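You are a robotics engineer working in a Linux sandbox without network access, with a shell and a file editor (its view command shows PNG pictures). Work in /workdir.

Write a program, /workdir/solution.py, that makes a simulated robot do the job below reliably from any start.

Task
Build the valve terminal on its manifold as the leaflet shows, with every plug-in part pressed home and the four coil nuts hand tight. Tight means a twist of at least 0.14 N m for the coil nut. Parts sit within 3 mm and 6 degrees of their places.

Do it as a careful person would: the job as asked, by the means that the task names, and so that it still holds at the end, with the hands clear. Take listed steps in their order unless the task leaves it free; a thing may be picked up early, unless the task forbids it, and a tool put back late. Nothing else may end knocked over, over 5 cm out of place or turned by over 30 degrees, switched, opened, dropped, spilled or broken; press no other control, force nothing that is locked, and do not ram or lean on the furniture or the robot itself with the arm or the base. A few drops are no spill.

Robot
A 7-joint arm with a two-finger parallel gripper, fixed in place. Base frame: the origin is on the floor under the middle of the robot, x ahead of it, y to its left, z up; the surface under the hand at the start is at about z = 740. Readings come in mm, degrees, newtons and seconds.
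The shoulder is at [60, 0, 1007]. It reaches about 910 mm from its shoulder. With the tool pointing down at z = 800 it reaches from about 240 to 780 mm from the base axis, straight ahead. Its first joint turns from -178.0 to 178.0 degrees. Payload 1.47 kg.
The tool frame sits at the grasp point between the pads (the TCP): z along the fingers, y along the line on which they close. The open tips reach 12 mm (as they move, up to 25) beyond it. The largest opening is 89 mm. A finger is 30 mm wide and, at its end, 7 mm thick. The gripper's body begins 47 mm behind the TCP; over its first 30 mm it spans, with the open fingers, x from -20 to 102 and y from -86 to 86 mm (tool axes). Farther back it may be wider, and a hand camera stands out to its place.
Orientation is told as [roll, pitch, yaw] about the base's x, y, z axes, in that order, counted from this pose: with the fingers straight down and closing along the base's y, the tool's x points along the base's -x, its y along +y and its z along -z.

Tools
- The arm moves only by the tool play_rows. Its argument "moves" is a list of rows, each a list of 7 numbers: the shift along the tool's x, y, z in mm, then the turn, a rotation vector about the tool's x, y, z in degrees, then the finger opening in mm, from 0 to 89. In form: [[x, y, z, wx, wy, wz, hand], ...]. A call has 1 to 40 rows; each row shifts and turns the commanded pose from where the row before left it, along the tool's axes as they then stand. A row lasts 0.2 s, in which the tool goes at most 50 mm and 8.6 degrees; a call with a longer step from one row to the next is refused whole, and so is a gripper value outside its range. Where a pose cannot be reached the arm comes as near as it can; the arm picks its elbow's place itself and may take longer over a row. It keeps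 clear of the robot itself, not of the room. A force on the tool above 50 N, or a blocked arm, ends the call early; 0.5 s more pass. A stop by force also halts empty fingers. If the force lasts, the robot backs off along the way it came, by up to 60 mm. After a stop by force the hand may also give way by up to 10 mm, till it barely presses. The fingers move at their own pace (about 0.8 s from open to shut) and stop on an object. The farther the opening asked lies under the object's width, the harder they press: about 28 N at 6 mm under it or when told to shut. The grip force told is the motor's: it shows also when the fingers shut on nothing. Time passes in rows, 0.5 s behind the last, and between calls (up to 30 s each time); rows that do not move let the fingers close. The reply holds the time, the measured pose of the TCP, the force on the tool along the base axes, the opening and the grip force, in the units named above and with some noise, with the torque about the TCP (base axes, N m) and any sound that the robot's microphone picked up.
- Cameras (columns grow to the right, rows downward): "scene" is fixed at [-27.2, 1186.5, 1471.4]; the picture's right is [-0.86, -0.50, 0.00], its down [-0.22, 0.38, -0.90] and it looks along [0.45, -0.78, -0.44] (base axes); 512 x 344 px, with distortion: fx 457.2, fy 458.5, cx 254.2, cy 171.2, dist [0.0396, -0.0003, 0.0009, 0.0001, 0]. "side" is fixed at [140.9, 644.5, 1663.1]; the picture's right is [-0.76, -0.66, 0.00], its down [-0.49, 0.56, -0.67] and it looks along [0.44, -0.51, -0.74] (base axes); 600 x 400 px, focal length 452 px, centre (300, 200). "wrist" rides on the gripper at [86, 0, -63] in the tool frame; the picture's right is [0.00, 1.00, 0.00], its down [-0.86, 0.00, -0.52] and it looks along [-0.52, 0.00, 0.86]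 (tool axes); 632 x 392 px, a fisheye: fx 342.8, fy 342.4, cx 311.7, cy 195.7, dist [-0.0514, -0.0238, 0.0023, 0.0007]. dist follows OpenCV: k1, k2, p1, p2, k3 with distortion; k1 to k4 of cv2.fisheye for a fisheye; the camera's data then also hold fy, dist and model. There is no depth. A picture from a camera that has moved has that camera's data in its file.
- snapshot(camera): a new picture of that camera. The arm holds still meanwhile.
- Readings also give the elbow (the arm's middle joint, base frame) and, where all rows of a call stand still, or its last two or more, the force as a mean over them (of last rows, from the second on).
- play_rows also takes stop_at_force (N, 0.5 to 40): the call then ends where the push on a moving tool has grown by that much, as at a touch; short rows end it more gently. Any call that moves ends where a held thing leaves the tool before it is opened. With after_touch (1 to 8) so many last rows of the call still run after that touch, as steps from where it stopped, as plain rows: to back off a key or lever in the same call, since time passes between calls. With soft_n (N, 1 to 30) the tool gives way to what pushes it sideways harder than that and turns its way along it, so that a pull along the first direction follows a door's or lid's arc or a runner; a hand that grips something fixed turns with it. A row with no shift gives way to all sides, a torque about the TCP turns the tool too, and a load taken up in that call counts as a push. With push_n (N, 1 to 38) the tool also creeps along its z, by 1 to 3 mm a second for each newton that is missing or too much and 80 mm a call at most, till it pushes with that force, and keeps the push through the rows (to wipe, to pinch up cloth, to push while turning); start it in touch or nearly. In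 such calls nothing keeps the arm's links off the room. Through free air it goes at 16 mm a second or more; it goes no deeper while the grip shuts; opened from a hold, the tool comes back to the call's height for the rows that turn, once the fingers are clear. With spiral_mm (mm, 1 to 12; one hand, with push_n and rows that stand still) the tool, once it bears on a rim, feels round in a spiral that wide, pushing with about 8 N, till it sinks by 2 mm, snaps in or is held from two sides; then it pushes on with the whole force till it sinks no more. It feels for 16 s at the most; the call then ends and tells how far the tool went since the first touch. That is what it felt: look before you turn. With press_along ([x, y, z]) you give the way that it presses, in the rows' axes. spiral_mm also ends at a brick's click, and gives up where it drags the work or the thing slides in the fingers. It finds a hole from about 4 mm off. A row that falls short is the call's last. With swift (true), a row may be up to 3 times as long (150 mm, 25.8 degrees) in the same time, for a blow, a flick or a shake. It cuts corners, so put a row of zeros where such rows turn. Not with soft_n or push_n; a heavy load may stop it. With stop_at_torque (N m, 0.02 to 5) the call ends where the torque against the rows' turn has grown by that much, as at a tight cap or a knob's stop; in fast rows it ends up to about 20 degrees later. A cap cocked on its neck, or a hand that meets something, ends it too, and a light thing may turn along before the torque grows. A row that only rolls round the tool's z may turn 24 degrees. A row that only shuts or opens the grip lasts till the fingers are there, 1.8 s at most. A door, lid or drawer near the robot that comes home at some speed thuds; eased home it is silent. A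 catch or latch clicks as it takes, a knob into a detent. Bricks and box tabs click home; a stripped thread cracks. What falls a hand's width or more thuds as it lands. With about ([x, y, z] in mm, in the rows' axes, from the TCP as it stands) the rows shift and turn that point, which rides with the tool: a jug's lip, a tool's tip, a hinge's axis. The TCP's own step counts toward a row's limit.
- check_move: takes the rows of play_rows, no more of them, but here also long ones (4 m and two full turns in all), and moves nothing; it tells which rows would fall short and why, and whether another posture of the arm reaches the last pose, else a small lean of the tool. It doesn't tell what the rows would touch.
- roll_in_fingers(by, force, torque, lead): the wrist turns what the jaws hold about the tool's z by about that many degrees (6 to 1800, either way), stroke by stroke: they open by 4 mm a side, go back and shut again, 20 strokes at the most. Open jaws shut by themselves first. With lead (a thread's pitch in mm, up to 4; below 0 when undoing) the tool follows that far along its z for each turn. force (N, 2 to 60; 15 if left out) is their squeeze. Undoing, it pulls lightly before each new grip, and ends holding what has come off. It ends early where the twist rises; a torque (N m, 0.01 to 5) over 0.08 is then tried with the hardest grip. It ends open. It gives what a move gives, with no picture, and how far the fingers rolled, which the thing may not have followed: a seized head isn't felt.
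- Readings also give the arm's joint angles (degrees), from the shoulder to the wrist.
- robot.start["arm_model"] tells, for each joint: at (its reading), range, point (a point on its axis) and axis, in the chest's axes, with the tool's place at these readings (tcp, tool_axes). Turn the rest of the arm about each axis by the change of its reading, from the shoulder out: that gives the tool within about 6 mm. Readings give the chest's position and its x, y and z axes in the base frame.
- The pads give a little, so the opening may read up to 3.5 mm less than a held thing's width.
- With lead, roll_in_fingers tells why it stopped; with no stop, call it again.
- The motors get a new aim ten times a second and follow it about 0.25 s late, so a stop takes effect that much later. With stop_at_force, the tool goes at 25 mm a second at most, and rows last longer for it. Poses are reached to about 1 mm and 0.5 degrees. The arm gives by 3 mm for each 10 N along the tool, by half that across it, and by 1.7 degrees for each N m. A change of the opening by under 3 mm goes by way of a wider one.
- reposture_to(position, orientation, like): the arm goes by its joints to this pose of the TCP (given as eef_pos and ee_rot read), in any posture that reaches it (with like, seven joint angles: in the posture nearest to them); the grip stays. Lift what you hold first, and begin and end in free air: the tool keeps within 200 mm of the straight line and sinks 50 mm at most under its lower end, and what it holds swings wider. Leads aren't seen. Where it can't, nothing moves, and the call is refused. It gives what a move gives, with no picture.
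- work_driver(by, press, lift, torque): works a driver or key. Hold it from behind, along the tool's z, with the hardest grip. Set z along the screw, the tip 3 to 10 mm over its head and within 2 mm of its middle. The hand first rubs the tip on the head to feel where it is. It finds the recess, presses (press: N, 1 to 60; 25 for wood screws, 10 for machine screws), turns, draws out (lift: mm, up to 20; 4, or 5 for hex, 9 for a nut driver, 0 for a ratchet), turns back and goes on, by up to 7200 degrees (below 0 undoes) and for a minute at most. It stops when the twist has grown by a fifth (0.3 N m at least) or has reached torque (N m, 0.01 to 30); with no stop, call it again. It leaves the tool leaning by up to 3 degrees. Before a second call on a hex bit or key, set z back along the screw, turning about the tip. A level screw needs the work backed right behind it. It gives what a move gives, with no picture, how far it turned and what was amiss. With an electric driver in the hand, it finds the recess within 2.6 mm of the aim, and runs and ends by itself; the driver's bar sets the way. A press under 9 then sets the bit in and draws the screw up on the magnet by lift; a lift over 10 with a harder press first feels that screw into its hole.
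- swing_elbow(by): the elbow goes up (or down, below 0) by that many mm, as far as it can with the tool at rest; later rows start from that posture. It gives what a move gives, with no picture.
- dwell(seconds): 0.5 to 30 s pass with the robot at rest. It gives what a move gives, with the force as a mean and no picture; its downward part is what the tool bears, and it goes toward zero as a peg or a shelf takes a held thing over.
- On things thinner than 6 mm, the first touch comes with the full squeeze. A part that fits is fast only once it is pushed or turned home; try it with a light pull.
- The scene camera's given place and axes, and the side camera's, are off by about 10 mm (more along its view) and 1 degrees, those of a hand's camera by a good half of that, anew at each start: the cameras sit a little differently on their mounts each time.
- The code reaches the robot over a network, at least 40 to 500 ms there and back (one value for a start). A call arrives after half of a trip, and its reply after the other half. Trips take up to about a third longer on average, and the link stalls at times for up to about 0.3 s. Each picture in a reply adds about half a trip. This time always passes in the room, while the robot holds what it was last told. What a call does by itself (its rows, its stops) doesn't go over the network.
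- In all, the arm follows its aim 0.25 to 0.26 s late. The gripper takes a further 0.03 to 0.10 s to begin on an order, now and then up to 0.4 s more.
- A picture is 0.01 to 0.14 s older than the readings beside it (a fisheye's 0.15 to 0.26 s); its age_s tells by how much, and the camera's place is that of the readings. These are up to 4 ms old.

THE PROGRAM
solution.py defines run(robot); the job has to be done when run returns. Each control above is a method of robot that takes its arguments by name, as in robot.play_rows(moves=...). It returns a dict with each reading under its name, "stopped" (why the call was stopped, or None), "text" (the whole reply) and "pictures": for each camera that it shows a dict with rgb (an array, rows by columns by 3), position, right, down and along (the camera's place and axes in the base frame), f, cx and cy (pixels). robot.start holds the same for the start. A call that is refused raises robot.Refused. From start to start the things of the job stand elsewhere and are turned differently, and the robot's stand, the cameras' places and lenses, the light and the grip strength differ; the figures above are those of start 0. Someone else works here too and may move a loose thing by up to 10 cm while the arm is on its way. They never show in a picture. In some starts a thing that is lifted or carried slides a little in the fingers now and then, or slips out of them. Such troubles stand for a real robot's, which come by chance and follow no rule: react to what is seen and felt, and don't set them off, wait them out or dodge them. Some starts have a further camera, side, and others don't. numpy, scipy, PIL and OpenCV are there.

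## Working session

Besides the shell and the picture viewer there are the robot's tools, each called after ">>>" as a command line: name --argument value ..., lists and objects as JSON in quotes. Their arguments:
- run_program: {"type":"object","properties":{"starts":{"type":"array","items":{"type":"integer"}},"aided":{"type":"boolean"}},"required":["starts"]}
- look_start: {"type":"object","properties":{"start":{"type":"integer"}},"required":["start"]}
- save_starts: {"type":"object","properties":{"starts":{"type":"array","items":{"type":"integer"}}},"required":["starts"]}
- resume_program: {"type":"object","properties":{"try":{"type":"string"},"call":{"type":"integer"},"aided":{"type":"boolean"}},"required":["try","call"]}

Start 0 reads:
time_s: 0.0
eef_pos: [390.5, -195.4, 1070.4]
ee_rot: [0.0, 0.0, 0.0]
force: [0.0, -0.2, 0.4]
ft_torque: [-0.01, 0.02, -0.01]
width: 88.8
finger_force: 0.1
joint angles: [-39.7, -18.6, 7.6, 118.6, 2.4, 79.9, 147.1]
elbow: [31.0, 34.0, 1302.1]
chest position: [0.0, -0.0, 1006.9]
chest axes: [[1.0, 0.0, 0.0], [0.0, 1.0, 0.0], [0.0, 0.0, 1.0]]
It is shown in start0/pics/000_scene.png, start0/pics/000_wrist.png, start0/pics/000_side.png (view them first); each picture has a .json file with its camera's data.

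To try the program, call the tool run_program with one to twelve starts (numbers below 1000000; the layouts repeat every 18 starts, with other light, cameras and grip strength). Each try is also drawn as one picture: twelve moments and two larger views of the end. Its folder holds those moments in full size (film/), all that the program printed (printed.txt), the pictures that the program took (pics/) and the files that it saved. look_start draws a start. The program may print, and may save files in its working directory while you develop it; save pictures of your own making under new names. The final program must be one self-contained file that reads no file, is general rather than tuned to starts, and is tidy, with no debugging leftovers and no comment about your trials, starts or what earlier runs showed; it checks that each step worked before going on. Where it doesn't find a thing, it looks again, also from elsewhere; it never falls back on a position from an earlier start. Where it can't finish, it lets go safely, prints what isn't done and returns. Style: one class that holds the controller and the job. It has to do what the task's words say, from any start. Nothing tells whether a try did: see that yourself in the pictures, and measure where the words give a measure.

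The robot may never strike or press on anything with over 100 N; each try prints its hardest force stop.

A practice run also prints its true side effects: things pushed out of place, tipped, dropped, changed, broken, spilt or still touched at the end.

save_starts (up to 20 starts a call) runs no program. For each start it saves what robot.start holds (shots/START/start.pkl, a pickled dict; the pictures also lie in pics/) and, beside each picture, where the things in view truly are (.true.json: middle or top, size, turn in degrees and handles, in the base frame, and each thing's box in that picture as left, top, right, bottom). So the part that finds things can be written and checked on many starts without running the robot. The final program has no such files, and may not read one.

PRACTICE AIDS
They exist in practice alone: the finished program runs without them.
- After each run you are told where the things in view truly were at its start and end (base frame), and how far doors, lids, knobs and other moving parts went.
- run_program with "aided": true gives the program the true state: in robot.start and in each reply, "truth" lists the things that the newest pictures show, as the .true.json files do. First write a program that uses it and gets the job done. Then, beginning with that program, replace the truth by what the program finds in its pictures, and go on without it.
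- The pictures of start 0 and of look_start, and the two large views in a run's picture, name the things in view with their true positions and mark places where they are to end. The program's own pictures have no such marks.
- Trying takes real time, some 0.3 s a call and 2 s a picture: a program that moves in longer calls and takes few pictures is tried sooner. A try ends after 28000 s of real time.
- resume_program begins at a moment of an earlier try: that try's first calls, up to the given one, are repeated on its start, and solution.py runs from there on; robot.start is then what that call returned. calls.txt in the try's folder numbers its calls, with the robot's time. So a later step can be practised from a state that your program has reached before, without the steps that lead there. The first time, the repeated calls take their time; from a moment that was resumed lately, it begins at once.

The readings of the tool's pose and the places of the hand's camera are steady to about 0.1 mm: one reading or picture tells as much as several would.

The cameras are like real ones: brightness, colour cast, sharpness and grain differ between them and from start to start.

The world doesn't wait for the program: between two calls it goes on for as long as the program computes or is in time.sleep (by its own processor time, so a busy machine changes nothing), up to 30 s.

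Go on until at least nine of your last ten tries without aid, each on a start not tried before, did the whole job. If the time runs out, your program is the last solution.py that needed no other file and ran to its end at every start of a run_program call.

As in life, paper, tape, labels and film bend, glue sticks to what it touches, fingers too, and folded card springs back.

```bash
cd /workdir; ls -laR . | head -50; cat start0/pics/*.json; nproc; free -g; python3 -c "import cv2, numpy, scipy; print(cv2.__version__, numpy.__version__, scipy.__version__)"
```

```text
.:
total 16
drwxr-xr-x  4 agent agent 4096 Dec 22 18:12 .
drwxr-xr-x 22 root  root  4096 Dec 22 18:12 ..
drwxr-xr-x  2 agent agent 4096 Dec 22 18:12 pics
drwxr-xr-x  3 agent agent 4096 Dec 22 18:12 start0

./pics:
total 8
drwxr-xr-x 2 agent agent 4096 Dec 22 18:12 .
drwxr-xr-x 4 agent agent 4096 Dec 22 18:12 ..

./start0:
total 12
drwxr-xr-x 3 agent agent 4096 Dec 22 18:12 .
drwxr-xr-x 4 agent agent 4096 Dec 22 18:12 ..
drwxr-xr-x 2 agent agent 4096 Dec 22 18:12 pics

./start0/pics:
total 872
drwxr-xr-x 2 agent agent   4096 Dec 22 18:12 .
drwxr-xr-x 3 agent agent   4096 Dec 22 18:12 ..
-rw-r--r-- 1 agent agent    275 Jan  1  1970 000_scene.json
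-rw-r--r-- 1 agent agent 237765 Jan  1  1970 000_scene.png
-rw-r--r-- 1 agent agent    197 Jan  1  1970 000_side.json
-rw-r--r-- 1 agent agent 322035 Jan  1  1970 000_side.png
-rw-r--r-- 1 agent agent    266 Jan  1  1970 000_wrist.json
-rw-r--r-- 1 agent agent 306463 Jan  1  1970 000_wrist.png
{"position": [-27.2, 1186.5, 1471.4], "right": [-0.8649, -0.502, 0.0], "down": [-0.2189, 0.3772, -0.8999], "along": [0.4517, -0.7783, -0.4361], "f": 457.2, "cx": 254.2, "cy": 171.2, "fy": 458.5, "dist": [0.0396, -0.0003, 0.0009, 0.0001, 0], "model": "radial", "age_s": 0.127}{"position": [140.9, 644.5, 1663.1], "right": [-0.7552, -0.6555, 0.0], "down": [-0.4852, 0.5589, -0.6725], "along": [0.4408, -0.5078, -0.7401], "f": 452.2, "cx": 300.0, "cy": 200.0, "age_s": 0.113}{"position": [303.2, -195.4, 1134.2], "right": [-0.001, 1.0, -0.0002], "down": [0.8559, 0.001, 0.517], "along": [0.517, 0.0005, -0.8559], "f": 342.8, "cx": 311.7, "cy": 195.7, "fy": 342.4, "dist": [-0.0514, -0.0238, 0.0023, 0.0007], "model": "fisheye", "age_s": 0.2}2
               total        used        free      shared  buff/cache   available
Mem:               3           0           3           0           0           3
Swap:              0           0           0
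4.12.0 2.3.5 1.16.1
```

View /workdir/start0/pics/000_scene.png

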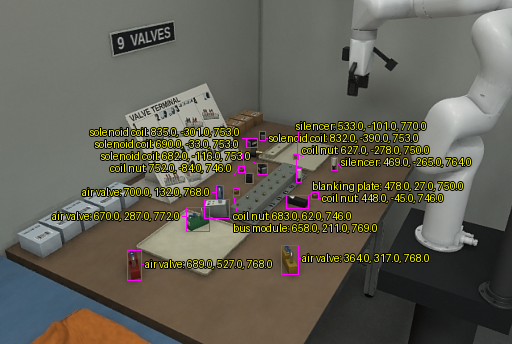

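View /workdir/start0/pics/000_wrist.png

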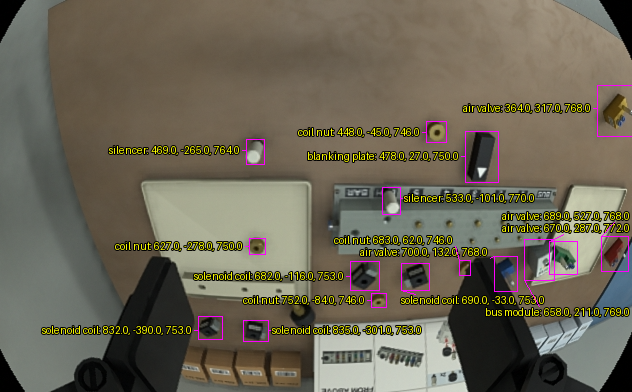

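View /workdir/start0/pics/000_side.png

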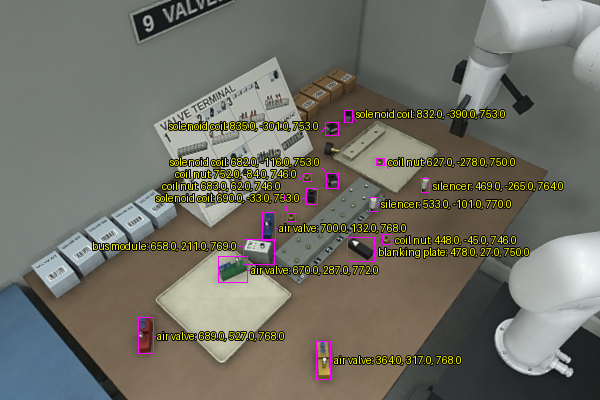

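>>> save_starts --starts '[0,1,2,3,4,5,6,7,8,9,10,11,12,13,14,15,16,17]'

```text
shots/0: start.pkl, pics/000_scene.true.json, pics/000_wrist.true.json, pics/000_side.true.json
shots/1: start.pkl, pics/000_scene.true.json, pics/000_wrist.true.json, pics/000_side.true.json
shots/2: start.pkl, pics/000_scene.true.json, pics/000_wrist.true.json, pics/000_side.true.json
shots/3: start.pkl, pics/000_scene.true.json, pics/000_wrist.true.json, pics/000_side.true.json
shots/4: start.pkl, pics/000_scene.true.json, pics/000_wrist.true.json, pics/000_side.true.json
shots/5: start.pkl, pics/000_scene.true.json, pics/000_wrist.true.json, pics/000_side.true.json
shots/6: start.pkl, pics/000_scene.true.json, pics/000_wrist.true.json, pics/000_side.true.json
shots/7: start.pkl, pics/000_scene.true.json, pics/000_wrist.true.json, pics/000_side.true.json
shots/8: start.pkl, pics/000_scene.true.json, pics/000_wrist.true.json, pics/000_side.true.json
shots/9: start.pkl, pics/000_scene.true.json, pics/000_wrist.true.json, pics/000_side.true.json
shots/10: start.pkl, pics/000_scene.true.json, pics/000_wrist.true.json, pics/000_side.true.json
shots/11: start.pkl, pics/000_scene.true.json, pics/000_wrist.true.json, pics/000_side.true.json
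shots/12: start.pkl, pics/000_scene.true.json, pics/000_wrist.true.json, pics/000_side.true.json
shots/13: start.pkl, pics/000_scene.true.json, pics/000_wrist.true.json, pics/000_side.true.json
shots/14: start.pkl, pics/000_scene.true.json, pics/000_wrist.true.json, pics/000_side.true.json
shots/15: start.pkl, pics/000_scene.true.json, pics/000_wrist.true.json, pics/000_side.true.json
shots/16: start.pkl, pics/000_scene.true.json, pics/000_wrist.true.json, pics/000_side.true.json
shots/17: start.pkl, pics/000_scene.true.json, pics/000_wrist.true.json, pics/000_side.true.json
```

```bash
cd /workdir; ls -la shots/0 shots/0/pics; cat shots/0/pics/000_scene.true.json; echo; python3 -c "
import pickle
d=pickle.load(open('shots/0/start.pkl','rb'))
for k,v in d.items():
    if k=='pictures':
        for c,p in v.items(): print(c,{a:(b if a!='rgb' else b.shape) for a,b in p.items()})
    else: print(k,repr(v))
"
```

```text
shots/0:
total 1964
drwxr-xr-x  3 agent agent    4096 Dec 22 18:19 .
drwxr-xr-x 20 agent agent    4096 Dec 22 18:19 ..
drwxr-xr-x  2 agent agent    4096 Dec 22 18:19 pics
-rw-r--r--  1 agent agent 1994850 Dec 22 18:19 start.pkl

shots/0/pics:
total 840
drwxr-xr-x 2 agent agent   4096 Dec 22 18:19 .
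drwxr-xr-x 3 agent agent   4096 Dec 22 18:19 ..
-rw-r--r-- 1 agent agent    275 Jan  1  1970 000_scene.json
-rw-r--r-- 1 agent agent 224680 Jan  1  1970 000_scene.png
-rw-r--r-- 1 agent agent   2729 Jan  1  1970 000_scene.true.json
-rw-r--r-- 1 agent agent    197 Jan  1  1970 000_side.json
-rw-r--r-- 1 agent agent 310617 Jan  1  1970 000_side.png
-rw-r--r-- 1 agent agent   2729 Jan  1  1970 000_side.true.json
-rw-r--r-- 1 agent agent    266 Jan  1  1970 000_wrist.json
-rw-r--r-- 1 agent agent 290226 Jan  1  1970 000_wrist.png
-rw-r--r-- 1 agent agent   2728 Jan  1  1970 000_wrist.true.json
{"time_s": 0.0, "things": [{"name": "solenoid coil", "centre": [682.0, -116.0, 753.0], "size": [24.0, 37.0, 26.0], "yaw": 56.0, "tilt": 0, "foot_top_z": [740.0, 766.0], "box": [257, 163, 267, 174]}, {"name": "solenoid coil", "centre": [690.0, -33.0, 753.0], "size": [24.0, 37.0, 26.0], "yaw": -153.0, "tilt": 0, "foot_top_z": [740.0, 766.0], "box": [245, 173, 253, 183]}, {"name": "solenoid coil", "centre": [832.0, -390.0, 753.0], "size": [24.0, 37.0, 26.0], "yaw": 35.0, "tilt": 0, "foot_top_z": [740.0, 766.0], "box": [259, 131, 265, 140]}, {"name": "solenoid coil", "centre": [835.0, -301.0, 753.0], "size": [24.0, 37.0, 26.0], "yaw": -18.0, "tilt": 0, "foot_top_z": [740.0, 766.0], "box": [246, 138, 257, 147]}, {"name": "air valve", "centre": [700.0, 132.0, 768.0], "size": [22.0, 64.0, 56.0], "yaw": 35.0, "tilt": 0, "foot_top_z": [740.0, 795.0], "box": [216, 185, 223, 199]}, {"name": "coil nut", "centre": [752.0, -84.0, 746.0], "size": [22.0, 22.0, 12.0], "yaw": 15.0, "tilt": 0, "foot_top_z": [740.0, 752.0], "box": [238, 166, 244, 172]}, {"name": "air valve", "centre": [670.0, 287.0, 772.0], "size": [22.0, 64.0, 56.0], "yaw": 161.0, "tilt": 0, "foot_top_z": [744.0, 799.0], "box": [186, 207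, 209, 231]}, {"name": "coil nut", "centre": [683.0, 62.0, 746.0], "size": [22.0, 22.0, 12.0], "yaw": 144.0, "tilt": 0, "foot_top_z": [740.0, 752.0], "box": [233, 188, 239, 195]}, {"name": "air valve", "centre": [364.0, 317.0, 768.0], "size": [22.0, 64.0, 56.0], "yaw": 44.0, "tilt": 0, "foot_top_z": [740.0, 795.0], "box": [281, 245, 298, 274]}, {"name": "coil nut", "centre": [627.0, -278.0, 750.0], "size": [22.0, 22.0, 12.0], "yaw": -140.0, "tilt": 0, "foot_top_z": [744.0, 756.0], "box": [293, 154, 298, 159]}, {"name": "air valve", "centre": [689.0, 527.0, 768.0], "size": [22.0, 64.0, 56.0], "yaw": 50.0, "tilt": 0, "foot_top_z": [740.0, 795.0], "box": [127, 250, 141, 280]}, {"name": "coil nut", "centre": [448.0, -45.0, 746.0], "size": [22.0, 22.0, 12.0], "yaw": 13.0, "tilt": 0, "foot_top_z": [740.0, 752.0], "box": [311, 192, 318, 199]}, {"name": "blanking plate", "centre": [478.0, 27.0, 750.0], "size": [22.0, 64.0, 20.0], "yaw": 90.0, "tilt": 0, "foot_top_z": [740.0, 760.0], "box": [286, 195, 308, 208]}, {"name": "bus module", "centre": [658.0, 211.0, 769.0], "size": [34.0, 64.0, 52.0], "yaw": 117.0, "tilt": 6, "foot_top_z": [740.0, 798.0], "box": [204, 199, 229, 218]}, {"name": "silencer", "centre": [533.0, -101.0, 770.0], "size": [16.0, 16.0, 48.0], "yaw": -104.0, "tilt": 0, "foot_top_z": [746.0, 794.0], "box": [296, 168, 301, 182]}, {"name": "silencer", "centre": [469.0, -265.0, 764.0], "size": [16.0, 16.0, 48.0], "yaw": 42.0, "tilt": 0, "foot_top_z": [740.0, 788.0], "box": [331, 157, 337, 170]}]}
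stopped None
text 'time_s: 0.0\neef_pos: [390.5, -195.4, 1070.4]\nee_rot: [0.0, 0.0, 0.0]\nforce: [0.0, -0.2, 0.4]\nft_torque: [-0.01, 0.02, -0.01]\nwidth: 88.8\nfinger_force: 0.1\njoint angles: [-39.7, -18.6, 7.6, 118.6, 2.4, 79.9, 147.1]\nelbow: [31.0, 34.0, 1302.1]\nchest position: [0.0, -0.0, 1006.9]\nchest axes: [[1.0, 0.0, 0.0], [0.0, 1.0, 0.0], [0.0, 0.0, 1.0]]'
time_s 0.0
eef_pos [390.5, -195.4, 1070.4]
ee_rot [0.0, 0.0, 0.0]
force [0.0, -0.2, 0.4]
ft_torque [-0.01, 0.02, -0.01]
width 88.8
finger_force 0.1
joint angles [-39.7, -18.6, 7.6, 118.6, 2.4, 79.9, 147.1]
elbow [31.0, 34.0, 1302.1]
chest position [0.0, -0.0, 1006.9]
chest axes [[1.0, 0.0, 0.0], [0.0, 1.0, 0.0], [0.0, 0.0, 1.0]]
scene {'position': array([ -27.2, 1186.5, 1471.4]), 'right': array([-0.8649, -0.502 ,  0.    ]), 'down': array([-0.2189,  0.3772, -0.8999]), 'along': array([ 0.4517, -0.7783, -0.4361]), 'f': 457.2, 'cx': 254.2, 'cy': 171.2, 'fy': 458.5, 'dist': array([ 0.0396, -0.0003,  0.0009,  0.0001,  0.    ]), 'model': 'radial', 'age_s': 0.127, 'rgb': (344, 512, 3)}
wrist {'position': array([ 303.2, -195.4, 1134.2]), 'right': array([-1.e-03,  1.e+00, -2.e-04]), 'down': array([0.8559, 0.001 , 0.517 ]), 'along': array([ 5.170e-01,  5.000e-04, -8.559e-01]), 'f': 342.8, 'cx': 311.7, 'cy': 195.7, 'fy': 342.4, 'dist': array([-0.0514, -0.0238,  0.0023,  0.0007]), 'model': 'fisheye', 'age_s': 0.2, 'rgb': (392, 632, 3)}
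side {'position': array([ 140.9,  644.5, 1663.1]), 'right': array([-0.7552, -0.6555,  0.    ]), 'down': array([-0.4852,  0.5589, -0.6725]), 'along': array([ 0.4408, -0.5078, -0.7401]), 'f': 452.2, 'cx': 300.0, 'cy': 200.0, 'age_s': 0.113, 'rgb': (400, 600, 3)}
arm_model {'at': [-39.65, -18.61, 7.57, 118.59, 2.45, 79.88, 147.09], 'range': [[-175.0, 175.0], [-116.0, 118.0], [-175.0, 175.0], [-3.0, 181.0], [-175.0, 175.0], [-95.0, 178.0], [-175.0, 175.0]], 'point': [[60.0, 0.0, 0.0], [60.0, 0.0, 0.0], [-12.0, 59.7, 277.7], [30.4, 33.5, 294.3], [326.7, -154.3, 310.3], [326.7, -154.3, 310.3], [390.5, -195.5, 213.3]], 'axis': [[0.0, 0.0, 1.0], [0.6382, 0.7699, 0.0], [-0.2457, 0.2037, 0.9477], [0.5365, 0.8429, -0.042], [0.8265, -0.5348, -0.1757], [0.5432, 0.8396, 0.0], [0.0, 0.0, -1.0]], 'slides': [False, False, False, False, False, False, False], 'tcp': [390.5, -195.5, 63.5], 'tool_axes': [[-1.0, 0.0, 0.0], [0.0, 1.0, 0.0], [0.0, 0.0, -1.0]]}
```

```bash
cd /workdir; mkdir -p v; python3 -c "
import cv2, numpy as np
for c,(w,h) in dict(side=(600,400),wrist=(632,392),scene=(512,344)).items():
  for k in range(2):
    ims=[cv2.imread(f'shots/{i}/pics/000_{c}.png') for i in range(9*k,9*k+9)]
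    print([im.shape for im in ims])
    ims=[cv2.resize(im,(w,h)) for im in ims]
    cv2.imwrite(f'v/{c}{k}.png',np.vstack([np.hstack(ims[r*3:r*3+3]) for r in range(3)]))
im=cv2.imread('shots/0/pics/000_side.png'); cv2.imwrite('v/a.png',cv2.resize(im[40:300,140:460],None,fx=4,fy=4,interpolation=cv2.INTER_CUBIC))
im=cv2.imread('shots/0/pics/000_wrist.png'); cv2.imwrite('v/b.png',cv2.resize(im,None,fx=2.5,fy=2.5,interpolation=cv2.INTER_CUBIC))
"
```

```text
[(400, 600, 3), (400, 600, 3), (400, 600, 3), (400, 600, 3), (400, 600, 3), (400, 600, 3), (400, 600, 3), (400, 600, 3), (400, 600, 3)]
[(400, 600, 3), (400, 600, 3), (400, 600, 3), (400, 600, 3), (400, 600, 3), (400, 600, 3), (400, 600, 3), (400, 600, 3), (400, 600, 3)]
[(392, 632, 3), (392, 632, 3), (392, 632, 3), (392, 632, 3), (392, 632, 3), (392, 632, 3), (392, 632, 3), (392, 632, 3), (392, 632, 3)]
[(392, 632, 3), (392, 632, 3), (392, 632, 3), (392, 632, 3), (392, 632, 3), (392, 632, 3), (392, 632, 3), (392, 632, 3), (392, 632, 3)]
[(344, 512, 3), (344, 512, 3), (344, 512, 3), (344, 512, 3), (344, 512, 3), (344, 512, 3), (344, 512, 3), (344, 512, 3), (344, 512, 3)]
[(344, 512, 3), (344, 512, 3), (344, 512, 3), (344, 512, 3), (344, 512, 3), (344, 512, 3), (344, 512, 3), (344, 512, 3), (344, 512, 3)]
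```

View /workdir/v/a.png

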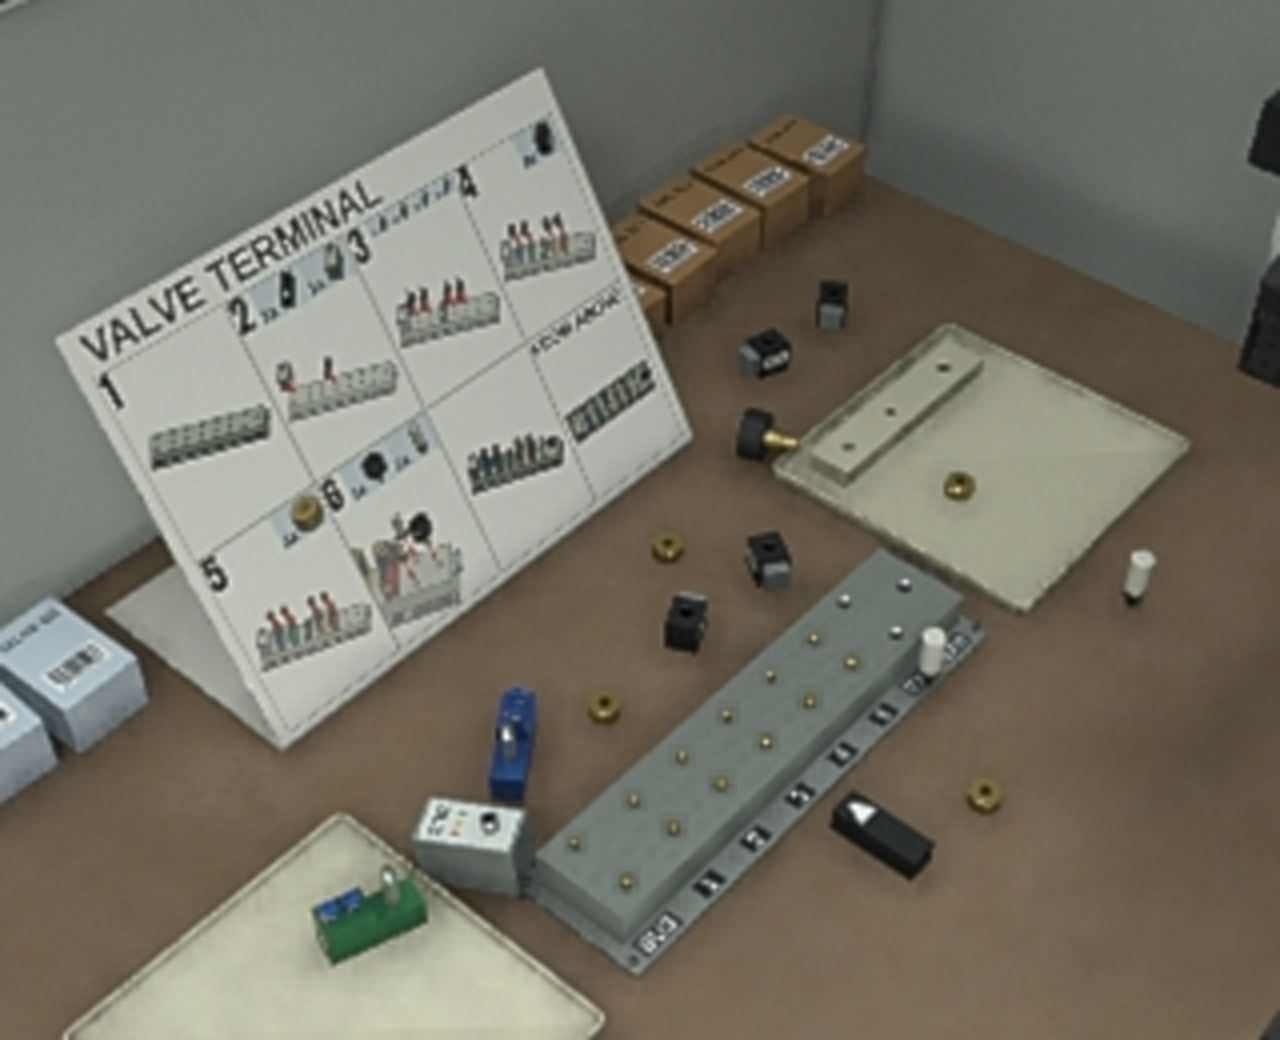

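View /workdir/v/b.png

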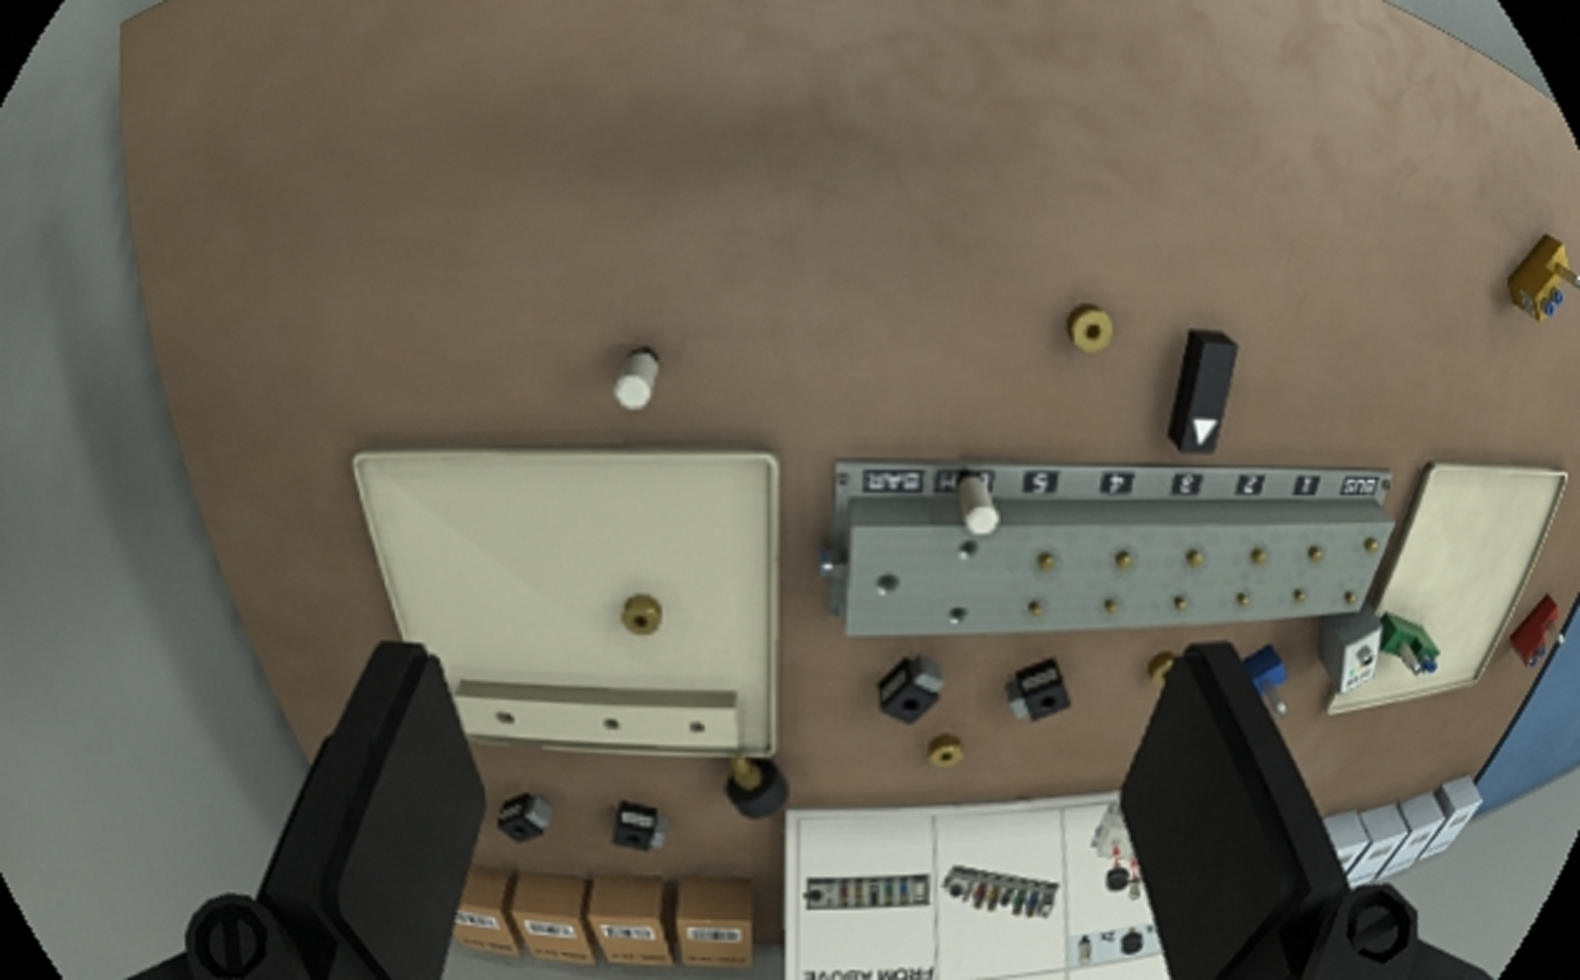

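View /workdir/v/side0.png

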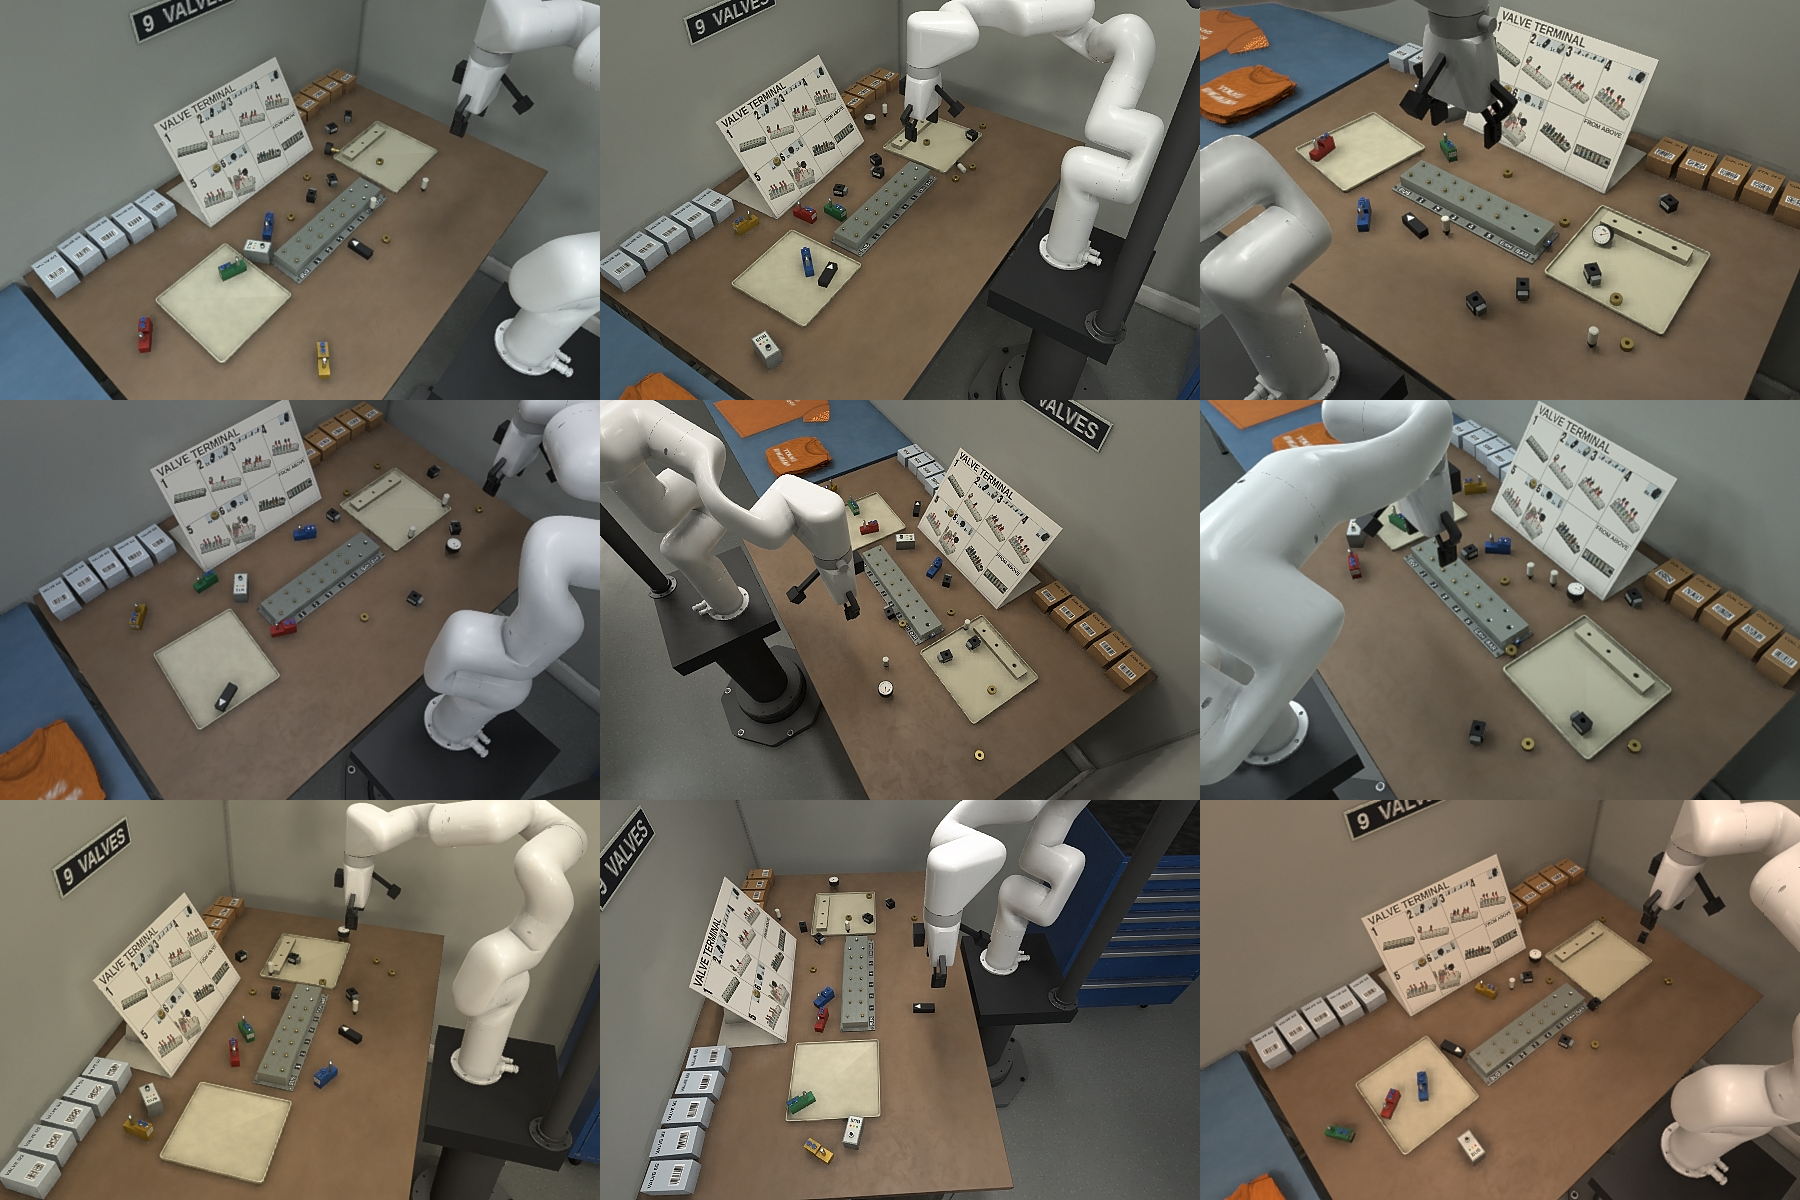

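View /workdir/v/side1.png

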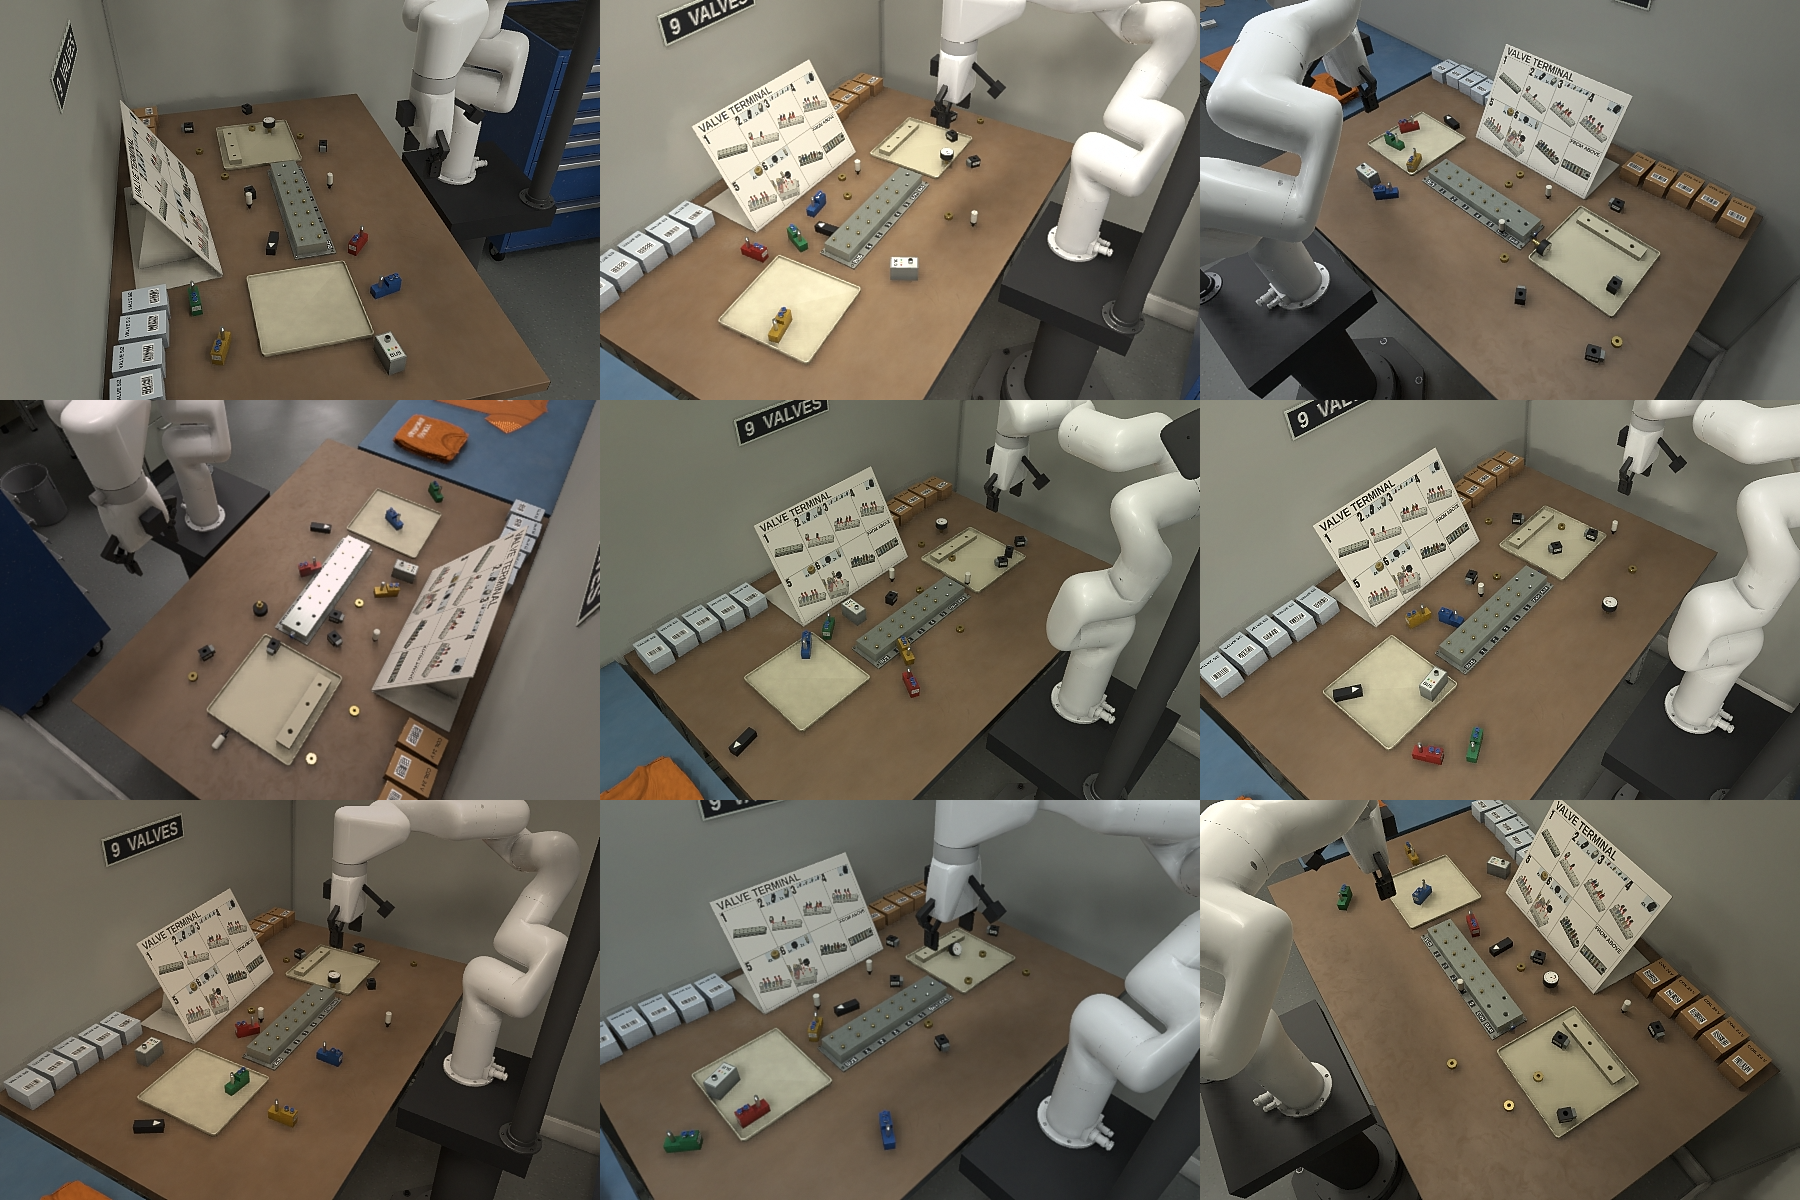

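```bash
cd /workdir; python3 -c "
import json,pickle
for i in range(18):
    T={}
    for c in ['scene','side','wrist']:
        for t in json.load(open(f'shots/{i}/pics/000_{c}.true.json'))['things']:
            T[(t['name'],tuple(t['centre']))]=t
    d=pickle.load(open(f'shots/{i}/start.pkl','rb'))
    print('==',i,d['eef_pos'],d['ee_rot'],d['chest position'],len(T))
    by={}
    for (n,c),t in T.items(): by.setdefault(n,[]).append('%d,%d,%d y%d%s'%(*c,t['yaw'],(' T%d'%t['tilt']) if t['tilt'] else ''))
    print('  '+' || '.join(n.split()[-1]+': '+' | '.join(v) for n,v in by.items()))
"
```

```text
== 0 [390.5, -195.4, 1070.4] [0.0, 0.0, 0.0] [0.0, -0.0, 1006.9] 16
  coil: 682,-116,753 y56 | 690,-33,753 y-153 | 832,-390,753 y35 | 835,-301,753 y-18 || valve: 700,132,768 y35 | 670,287,772 y161 | 364,317,768 y44 | 689,527,768 y50 || nut: 752,-84,746 y15 | 683,62,746 y144 | 627,-278,750 y-140 | 448,-45,746 y13 || plate: 478,27,750 y90 || module: 658,211,769 y117 T6 || silencer: 533,-101,770 y-104 | 469,-265,764 y42
== 1 [459.1, 58.5, 1005.9] [0.0, 0.0, -0.1] [0.0, -0.2, 1006.9] 16
  coil: 673,138,753 y110 | 637,12,753 y-83 | 678,-35,753 y-110 | 494,-306,757 y-106 || valve: 566,403,772 y49 | 632,216,768 y-94 | 796,387,768 y171 | 693,270,768 y-87 || nut: 432,-97,746 y103 | 596,-200,750 y-162 | 492,-386,746 y133 | 417,-173,746 y-26 || plate: 504,401,754 y14 || module: 474,639,766 y73 || silencer: 447,-153,748 y59 T90 | 800,-261,764 y-9
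== 2 [376.4, -108.8, 1096.8] [0.0, 0.0, 0.0] [-0.2, -0.0, 1006.9] 16
  coil: 335,-147,753 y160 | 409,-194,753 y125 | 512,-282,757 y138 | 783,-312,753 y-25 || valve: 375,182,768 y132 | 655,188,768 y-30 | 800,414,768 y114 | 476,431,772 y98 || nut: 492,-341,750 y174 | 612,-162,746 y77 | 672,27,746 y56 | 421,-398,746 y-82 || plate: 420,81,750 y167 || module: 785,280,766 y63 || silencer: 386,-350,764 y-6 | 445,17,764 y-142
== 3 [337.4, -391.7, 1025.2] [0.0, 0.0, 0.0] [-0.0, 0.2, 1006.8] 16
  coil: 674,-206,753 y95 | 604,-567,753 y178 | 417,-439,753 y-127 | 328,-173,753 y101 || valve: 680,-98,768 y-30 | 727,209,768 y-2 | 752,397,768 y-135 | 482,143,774 y-26 || nut: 378,-37,746 y-35 | 742,-457,746 y152 | 416,-554,746 y28 | 722,-304,746 y-61 || plate: 434,353,754 y-158 || module: 646,150,766 y-129 || silencer: 478,-317,768 y-152 | 495,-481,768 y-85
== 4 [321.4, -336.7, 999.8] [0.0, 0.0, 0.0] [0.1, -0.1, 1007.1] 16
  coil: 466,-289,756 y-9 T19 | 616,-502,757 y91 | 685,-279,753 y-49 | 524,-495,757 y80 || valve: 676,-219,768 y115 | 581,174,772 y-5 | 548,305,768 y-56 | 578,46,772 y77 || nut: 450,-747,746 y48 | 629,-380,746 y1 | 480,-343,752 y112 | 578,-636,750 y-63 || plate: 781,51,750 y140 || module: 652,-76,766 y63 || silencer: 631,-450,768 y140 | 374,-429,764 y142
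== 5 [409.7, -39.2, 1038.4] [0.0, 0.0, -0.1] [-0.1, 0.1, 1007.1] 16
  coil: 612,164,753 y87 | 348,-234,753 y130 | 508,-332,757 y-1 | 818,-187,753 y160 || valve: 681,136,768 y47 | 536,369,772 y10 | 783,375,768 y-117 | 370,294,768 y-20 || nut: 408,-303,746 y108 | 626,39,746 y154 | 555,-421,746 y-41 | 511,-127,750 y36 T24 || plate: 645,446,754 y-76 || module: 425,390,766 y144 || silencer: 707,-39,764 y-84 | 681,13,764 y-137
== 6 [422.7, -188.3, 1007.8] [0.0, 0.0, 0.0] [0.2, 0.1, 1007.0] 16
  coil: 625,-134,753 y-176 | 410,-178,753 y42 | 617,-300,757 y73 | 783,-278,753 y154 || valve: 412,144,768 y153 | 653,44,768 y-138 | 773,407,768 y-98 | 652,134,768 y25 || nut: 319,-324,746 y32 | 694,-124,746 y-3 | 373,-373,746 y2 | 508,-217,750 y-30 || plate: 385,-19,750 y63 || module: 780,331,766 y-135 || silencer: 667,-215,768 y180 | 391,-112,764 y-12
== 7 [327.7, 266.6, 1014.1] [0.0, 0.0, 0.0] [-0.2, -0.1, 1006.9] 16
  coil: 729,-196,753 y-166 | 413,-314,753 y-150 | 498,-226,757 y-130 | 663,-126,753 y45 || valve: 631,139,768 y-43 | 663,466,772 y120 | 611,586,768 y57 | 633,220,768 y-13 || nut: 677,10,746 y59 | 568,-237,750 y121 | 326,-230,746 y-3 | 492,-365,750 y170 || plate: 332,188,750 y88 || module: 532,548,766 y-13 || silencer: 821,-250,764 y6 | 568,-167,768 y179
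== 8 [421.0, -196.9, 1099.0] [0.0, 0.0, 0.0] [0.0, 0.1, 1007.1] 16
  coil: 439,18,753 y110 | 551,-447,753 y-161 | 473,-132,756 y179 T14 | 671,-48,753 y-32 || valve: 578,384,772 y58 | 609,597,768 y-55 | 709,73,768 y-69 | 591,469,772 y33 || nut: 385,-37,746 y-64 | 389,-365,746 y-141 | 693,-412,746 y-81 | 621,-98,746 y-87 || plate: 619,261,750 y-69 || module: 382,384,766 y-93 || silencer: 836,-166,764 y-86 | 672,7,764 y28
== 9 [356.7, 372.5, 1069.7] [0.0, 0.0, 0.0] [0.0, 0.0, 1007.1] 16
  coil: 645,-18,753 y-167 | 788,-406,753 y-96 | 585,-490,753 y-157 | 393,-198,753 y-17 || valve: 406,395,768 y-78 | 816,339,768 y-176 | 774,474,768 y159 | 420,242,768 y137 || nut: 761,-267,746 y-131 | 701,-117,746 y-70 | 444,-285,746 y-178 | 586,-361,750 y-11 || plate: 621,194,750 y161 || module: 460,566,766 y-172 || silencer: 653,33,764 y100 | 425,-5,764 y19
== 10 [371.6, 96.7, 1071.8] [0.0, 0.0, 0.0] [-0.1, -0.0, 1007.0] 16
  coil: 580,-365,753 y164 | 638,-364,753 y-176 | 414,-168,753 y-36 | 528,-256,757 y-113 || valve: 686,226,768 y6 | 647,353,768 y67 | 512,579,772 y13 | 710,439,768 y-86 || nut: 704,84,746 y151 | 492,-398,746 y-158 | 370,74,746 y156 | 643,144,746 y-48 || plate: 606,286,753 y91 T6 || module: 370,307,766 y120 || silencer: 302,69,764 y53 | 678,41,764 y140
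== 11 [354.9, 41.6, 1097.0] [-0.1, -0.1, 0.0] [-0.0, 0.0, 1007.1] 16
  coil: 378,-404,753 y-57 | 763,-423,753 y5 | 375,-606,753 y-155 | 541,-552,757 y-88 || valve: 374,83,768 y-130 | 527,239,772 y-174 | 508,120,772 y-61 | 610,268,772 y-116 || nut: 633,-148,746 y97 | 686,-147,746 y65 | 433,-307,746 y-90 | 430,-626,746 y-33 || plate: 725,187,750 y170 || module: 379,174,766 y0 || silencer: 668,-263,764 y128 | 488,-250,770 y24
== 12 [317.5, -357.5, 1083.5] [0.0, 0.0, 0.0] [-0.1, 0.2, 1007.1] 16
  coil: 603,-110,753 y-81 | 378,-373,753 y-23 | 633,-171,753 y-112 | 511,-276,757 y-174 || valve: 583,294,772 y-119 | 647,485,768 y-134 | 678,34,768 y126 | 459,-12,771 y-43 T8 || nut: 632,-37,746 y132 | 388,-441,746 y112 | 760,-309,746 y-79 | 731,-451,746 y-22 || plate: 401,150,750 y111 || module: 695,119,766 y97 || silencer: 717,-114,764 y47 | 539,-521,748 y177 T90
== 13 [436.1, -157.5, 1074.4] [0.0, 0.0, 0.0] [0.0, -0.1, 1007.0] 16
  coil: 502,-297,757 y-38 | 521,-433,753 y141 | 635,45,753 y-165 | 516,-360,757 y-153 || valve: 661,338,772 y45 | 674,251,768 y-141 | 457,175,771 y65 T7 | 381,240,768 y-118 || nut: 417,5,746 y-140 | 605,-40,746 y62 | 751,-210,746 y160 | 630,-217,750 y-8 || plate: 543,616,750 y-169 || module: 664,167,766 y89 || silencer: 517,-151,768 y-28 | 695,-16,764 y16
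== 14 [431.8, -281.5, 1050.7] [0.0, 0.0, 0.0] [0.1, 0.0, 1006.9] 16
  coil: 772,-279,753 y121 | 722,7,753 y16 | 606,-237,757 y-35 | 556,-353,757 y-78 || valve: 665,151,768 y103 | 388,385,768 y26 | 735,200,768 y164 | 454,462,768 y-65 || nut: 674,-49,746 y-174 | 389,-311,746 y-5 | 649,-336,750 y159 | 843,-220,746 y-130 || plate: 703,467,754 y-37 || module: 559,329,770 y-173 || silencer: 513,-416,764 y128 | 663,33,764 y-46
== 15 [381.3, 90.1, 1078.1] [0.0, 0.0, 0.0] [0.1, -0.1, 1007.0] 16
  coil: 437,-239,753 y-145 | 645,-417,753 y66 | 570,-427,753 y-25 | 720,-287,753 y75 || valve: 380,148,768 y-91 | 521,354,772 y-7 | 373,386,768 y-87 | 626,160,768 y143 || nut: 571,-234,750 y50 | 747,-240,746 y-15 | 370,-438,746 y50 | 677,68,746 y49 || plate: 610,562,750 y-57 || module: 781,375,766 y3 || silencer: 309,-68,764 y124 | 625,96,764 y120
== 16 [369.1, 57.8, 1076.0] [0.0, 0.0, 0.0] [0.1, 0.1, 1006.9] 16
  coil: 780,-179,753 y105 | 609,-456,753 y-65 | 378,34,753 y70 | 629,-51,753 y138 || valve: 291,292,768 y57 | 543,594,768 y-37 | 626,223,768 y-138 | 509,462,772 y179 || nut: 454,4,746 y-146 | 496,-201,750 y66 | 409,-355,746 y44 | 550,-332,750 y-38 || plate: 638,117,750 y169 || module: 621,470,770 y20 || silencer: 695,169,764 y-137 | 716,-27,764 y-23
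== 17 [381.9, 131.2, 1101.2] [0.0, 0.0, 0.0] [-0.1, 0.1, 1007.0] 16
  coil: 611,-213,757 y-158 | 708,20,753 y35 | 821,-313,753 y165 | 515,-361,757 y-113 || valve: 554,386,772 y-61 | 356,492,768 y142 | 605,559,768 y175 | 619,207,768 y-16 || nut: 367,-124,746 y59 | 655,20,746 y-21 | 423,-276,746 y58 | 515,-256,750 y167 || plate: 645,102,750 y-86 || module: 800,358,766 y-148 || silencer: 484,37,770 y129 | 795,-227,764 y61
```

```bash
cd /workdir; python3 -c "import torch" ; python3 -c "import sklearn"; python3 -c "import numba"; which gcc g++ cc; pip list 2>/dev/null | head -40; df -h /workdir | tail -1
cat > dev.py <<'EOF'
import numpy as np, cv2, pickle, os, time
from scipy.spatial.transform import Rotation as Rot
R0=np.diag([-1.,1,-1])
def rpy2R(e): return Rot.from_euler('xyz',e,degrees=True).as_matrix()@R0
def R2rpy(R): return Rot.from_matrix(R@R0).as_euler('xyz',degrees=True)
class D:
    def __init__(s,robot):
        s.r=robot; s.take(robot.start); s.n=0; s.log=[]
    def take(s,o):
        s.o=o; s.p=np.array(o['eef_pos'],float); s.R=rpy2R(o['ee_rot']); return o
    def rows(s,p,R,hand,step=45,ang=8):
        p=np.array(p,float)
        rv=Rot.from_matrix(s.R.T@R).as_rotvec()
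        n=max(1,int(np.ceil(max(np.linalg.norm(p-s.p)/step,np.degrees(np.linalg.norm(rv))/ang))))
        out=[]
        for i in range(n):
            Ri=s.R@Rot.from_rotvec(rv*i/n).as_matrix()
            out.append([*(Ri.T@(p-s.p)/n),*np.degrees(rv/n),hand])
        return [[float(x) for x in r] for r in out]
    def go(s,p,e,hand=89,step=45,**k):
        R=rpy2R(e) if np.ndim(e)==1 else e
        rows=s.rows(p,R,hand,step)
        while rows:
            o=s.take(s.r.play_rows(moves=rows[:40],**k)); rows=rows[40:]
            if o['stopped']: break
        print('go',np.round(p,1),'->',o['eef_pos'],o['ee_rot'],'w',o['width'],'F',o['force'],'stop',o['stopped'],list(o.get('pictures',{})))
        return o
    def snap(s,name=None,cam='wrist'):
        o=s.r.snapshot(camera=cam)
        pic=o['pictures'][cam]
        rec=dict(pic=pic,o={k:v for k,v in s.o.items() if k not in('pictures','scene','side','wrist')},snap={k:v for k,v in o.items() if k not in('pictures','scene','side','wrist')})
        name=name or 'v%03d'%s.n; s.n+=1
        pickle.dump(rec,open(name+'.pkl','wb')); cv2.imwrite(name+'.png',pic['rgb'][...,::-1])
        return o
EOF
cat > solution.py <<'EOF'
import sys,os; sys.path.insert(0,'/workdir')
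from dev import *
def run(robot):
    print(os.getcwd(), dir(robot))
    d=D(robot)
    o=d.go([500,0,1000],[0,0,0]); print(o['text']); print(o.keys())
    o=d.snap(); print(o['text']); print(o.keys())
    for p,e in [([700,0,950],[0,-25,0]),([760,120,940],[0,-25,0]),([760,40,940],[0,-25,0]),([760,-40,940],[0,-25,0]),([760,-120,940],[0,-25,0]),
                ([760,-120,850],[0,-25,0]),([760,-40,850],[0,-25,0]),([760,40,850],[0,-25,0]),([760,120,850],[0,-25,0]),
                ([600,100,850],[0,0,0]),([600,-100,850],[0,0,0])]:
        d.go(p,e); d.snap()
EOF
```

```text
/dev/vda        252G  1.4G   80G   2% /Traceback (most recent call last):
  File "<string>", line 1, in <module>
    import torch
ModuleNotFoundError: No module named 'torch'
Traceback (most recent call last):
  File "<string>", line 1, in <module>
    import sklearn
ModuleNotFoundError: No module named 'sklearn'
Traceback (most recent call last):
  File "<string>", line 1, in <module>
    import numba
ModuleNotFoundError: No module named 'numba'
which: no gcc in (/usr/local/sbin:/usr/local/bin:/usr/sbin:/usr/bin:/sbin:/bin)
which: no g++ in (/usr/local/sbin:/usr/local/bin:/usr/sbin:/usr/bin:/sbin:/bin)
which: no cc in (/usr/local/sbin:/usr/local/bin:/usr/sbin:/usr/bin:/sbin:/bin)
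```

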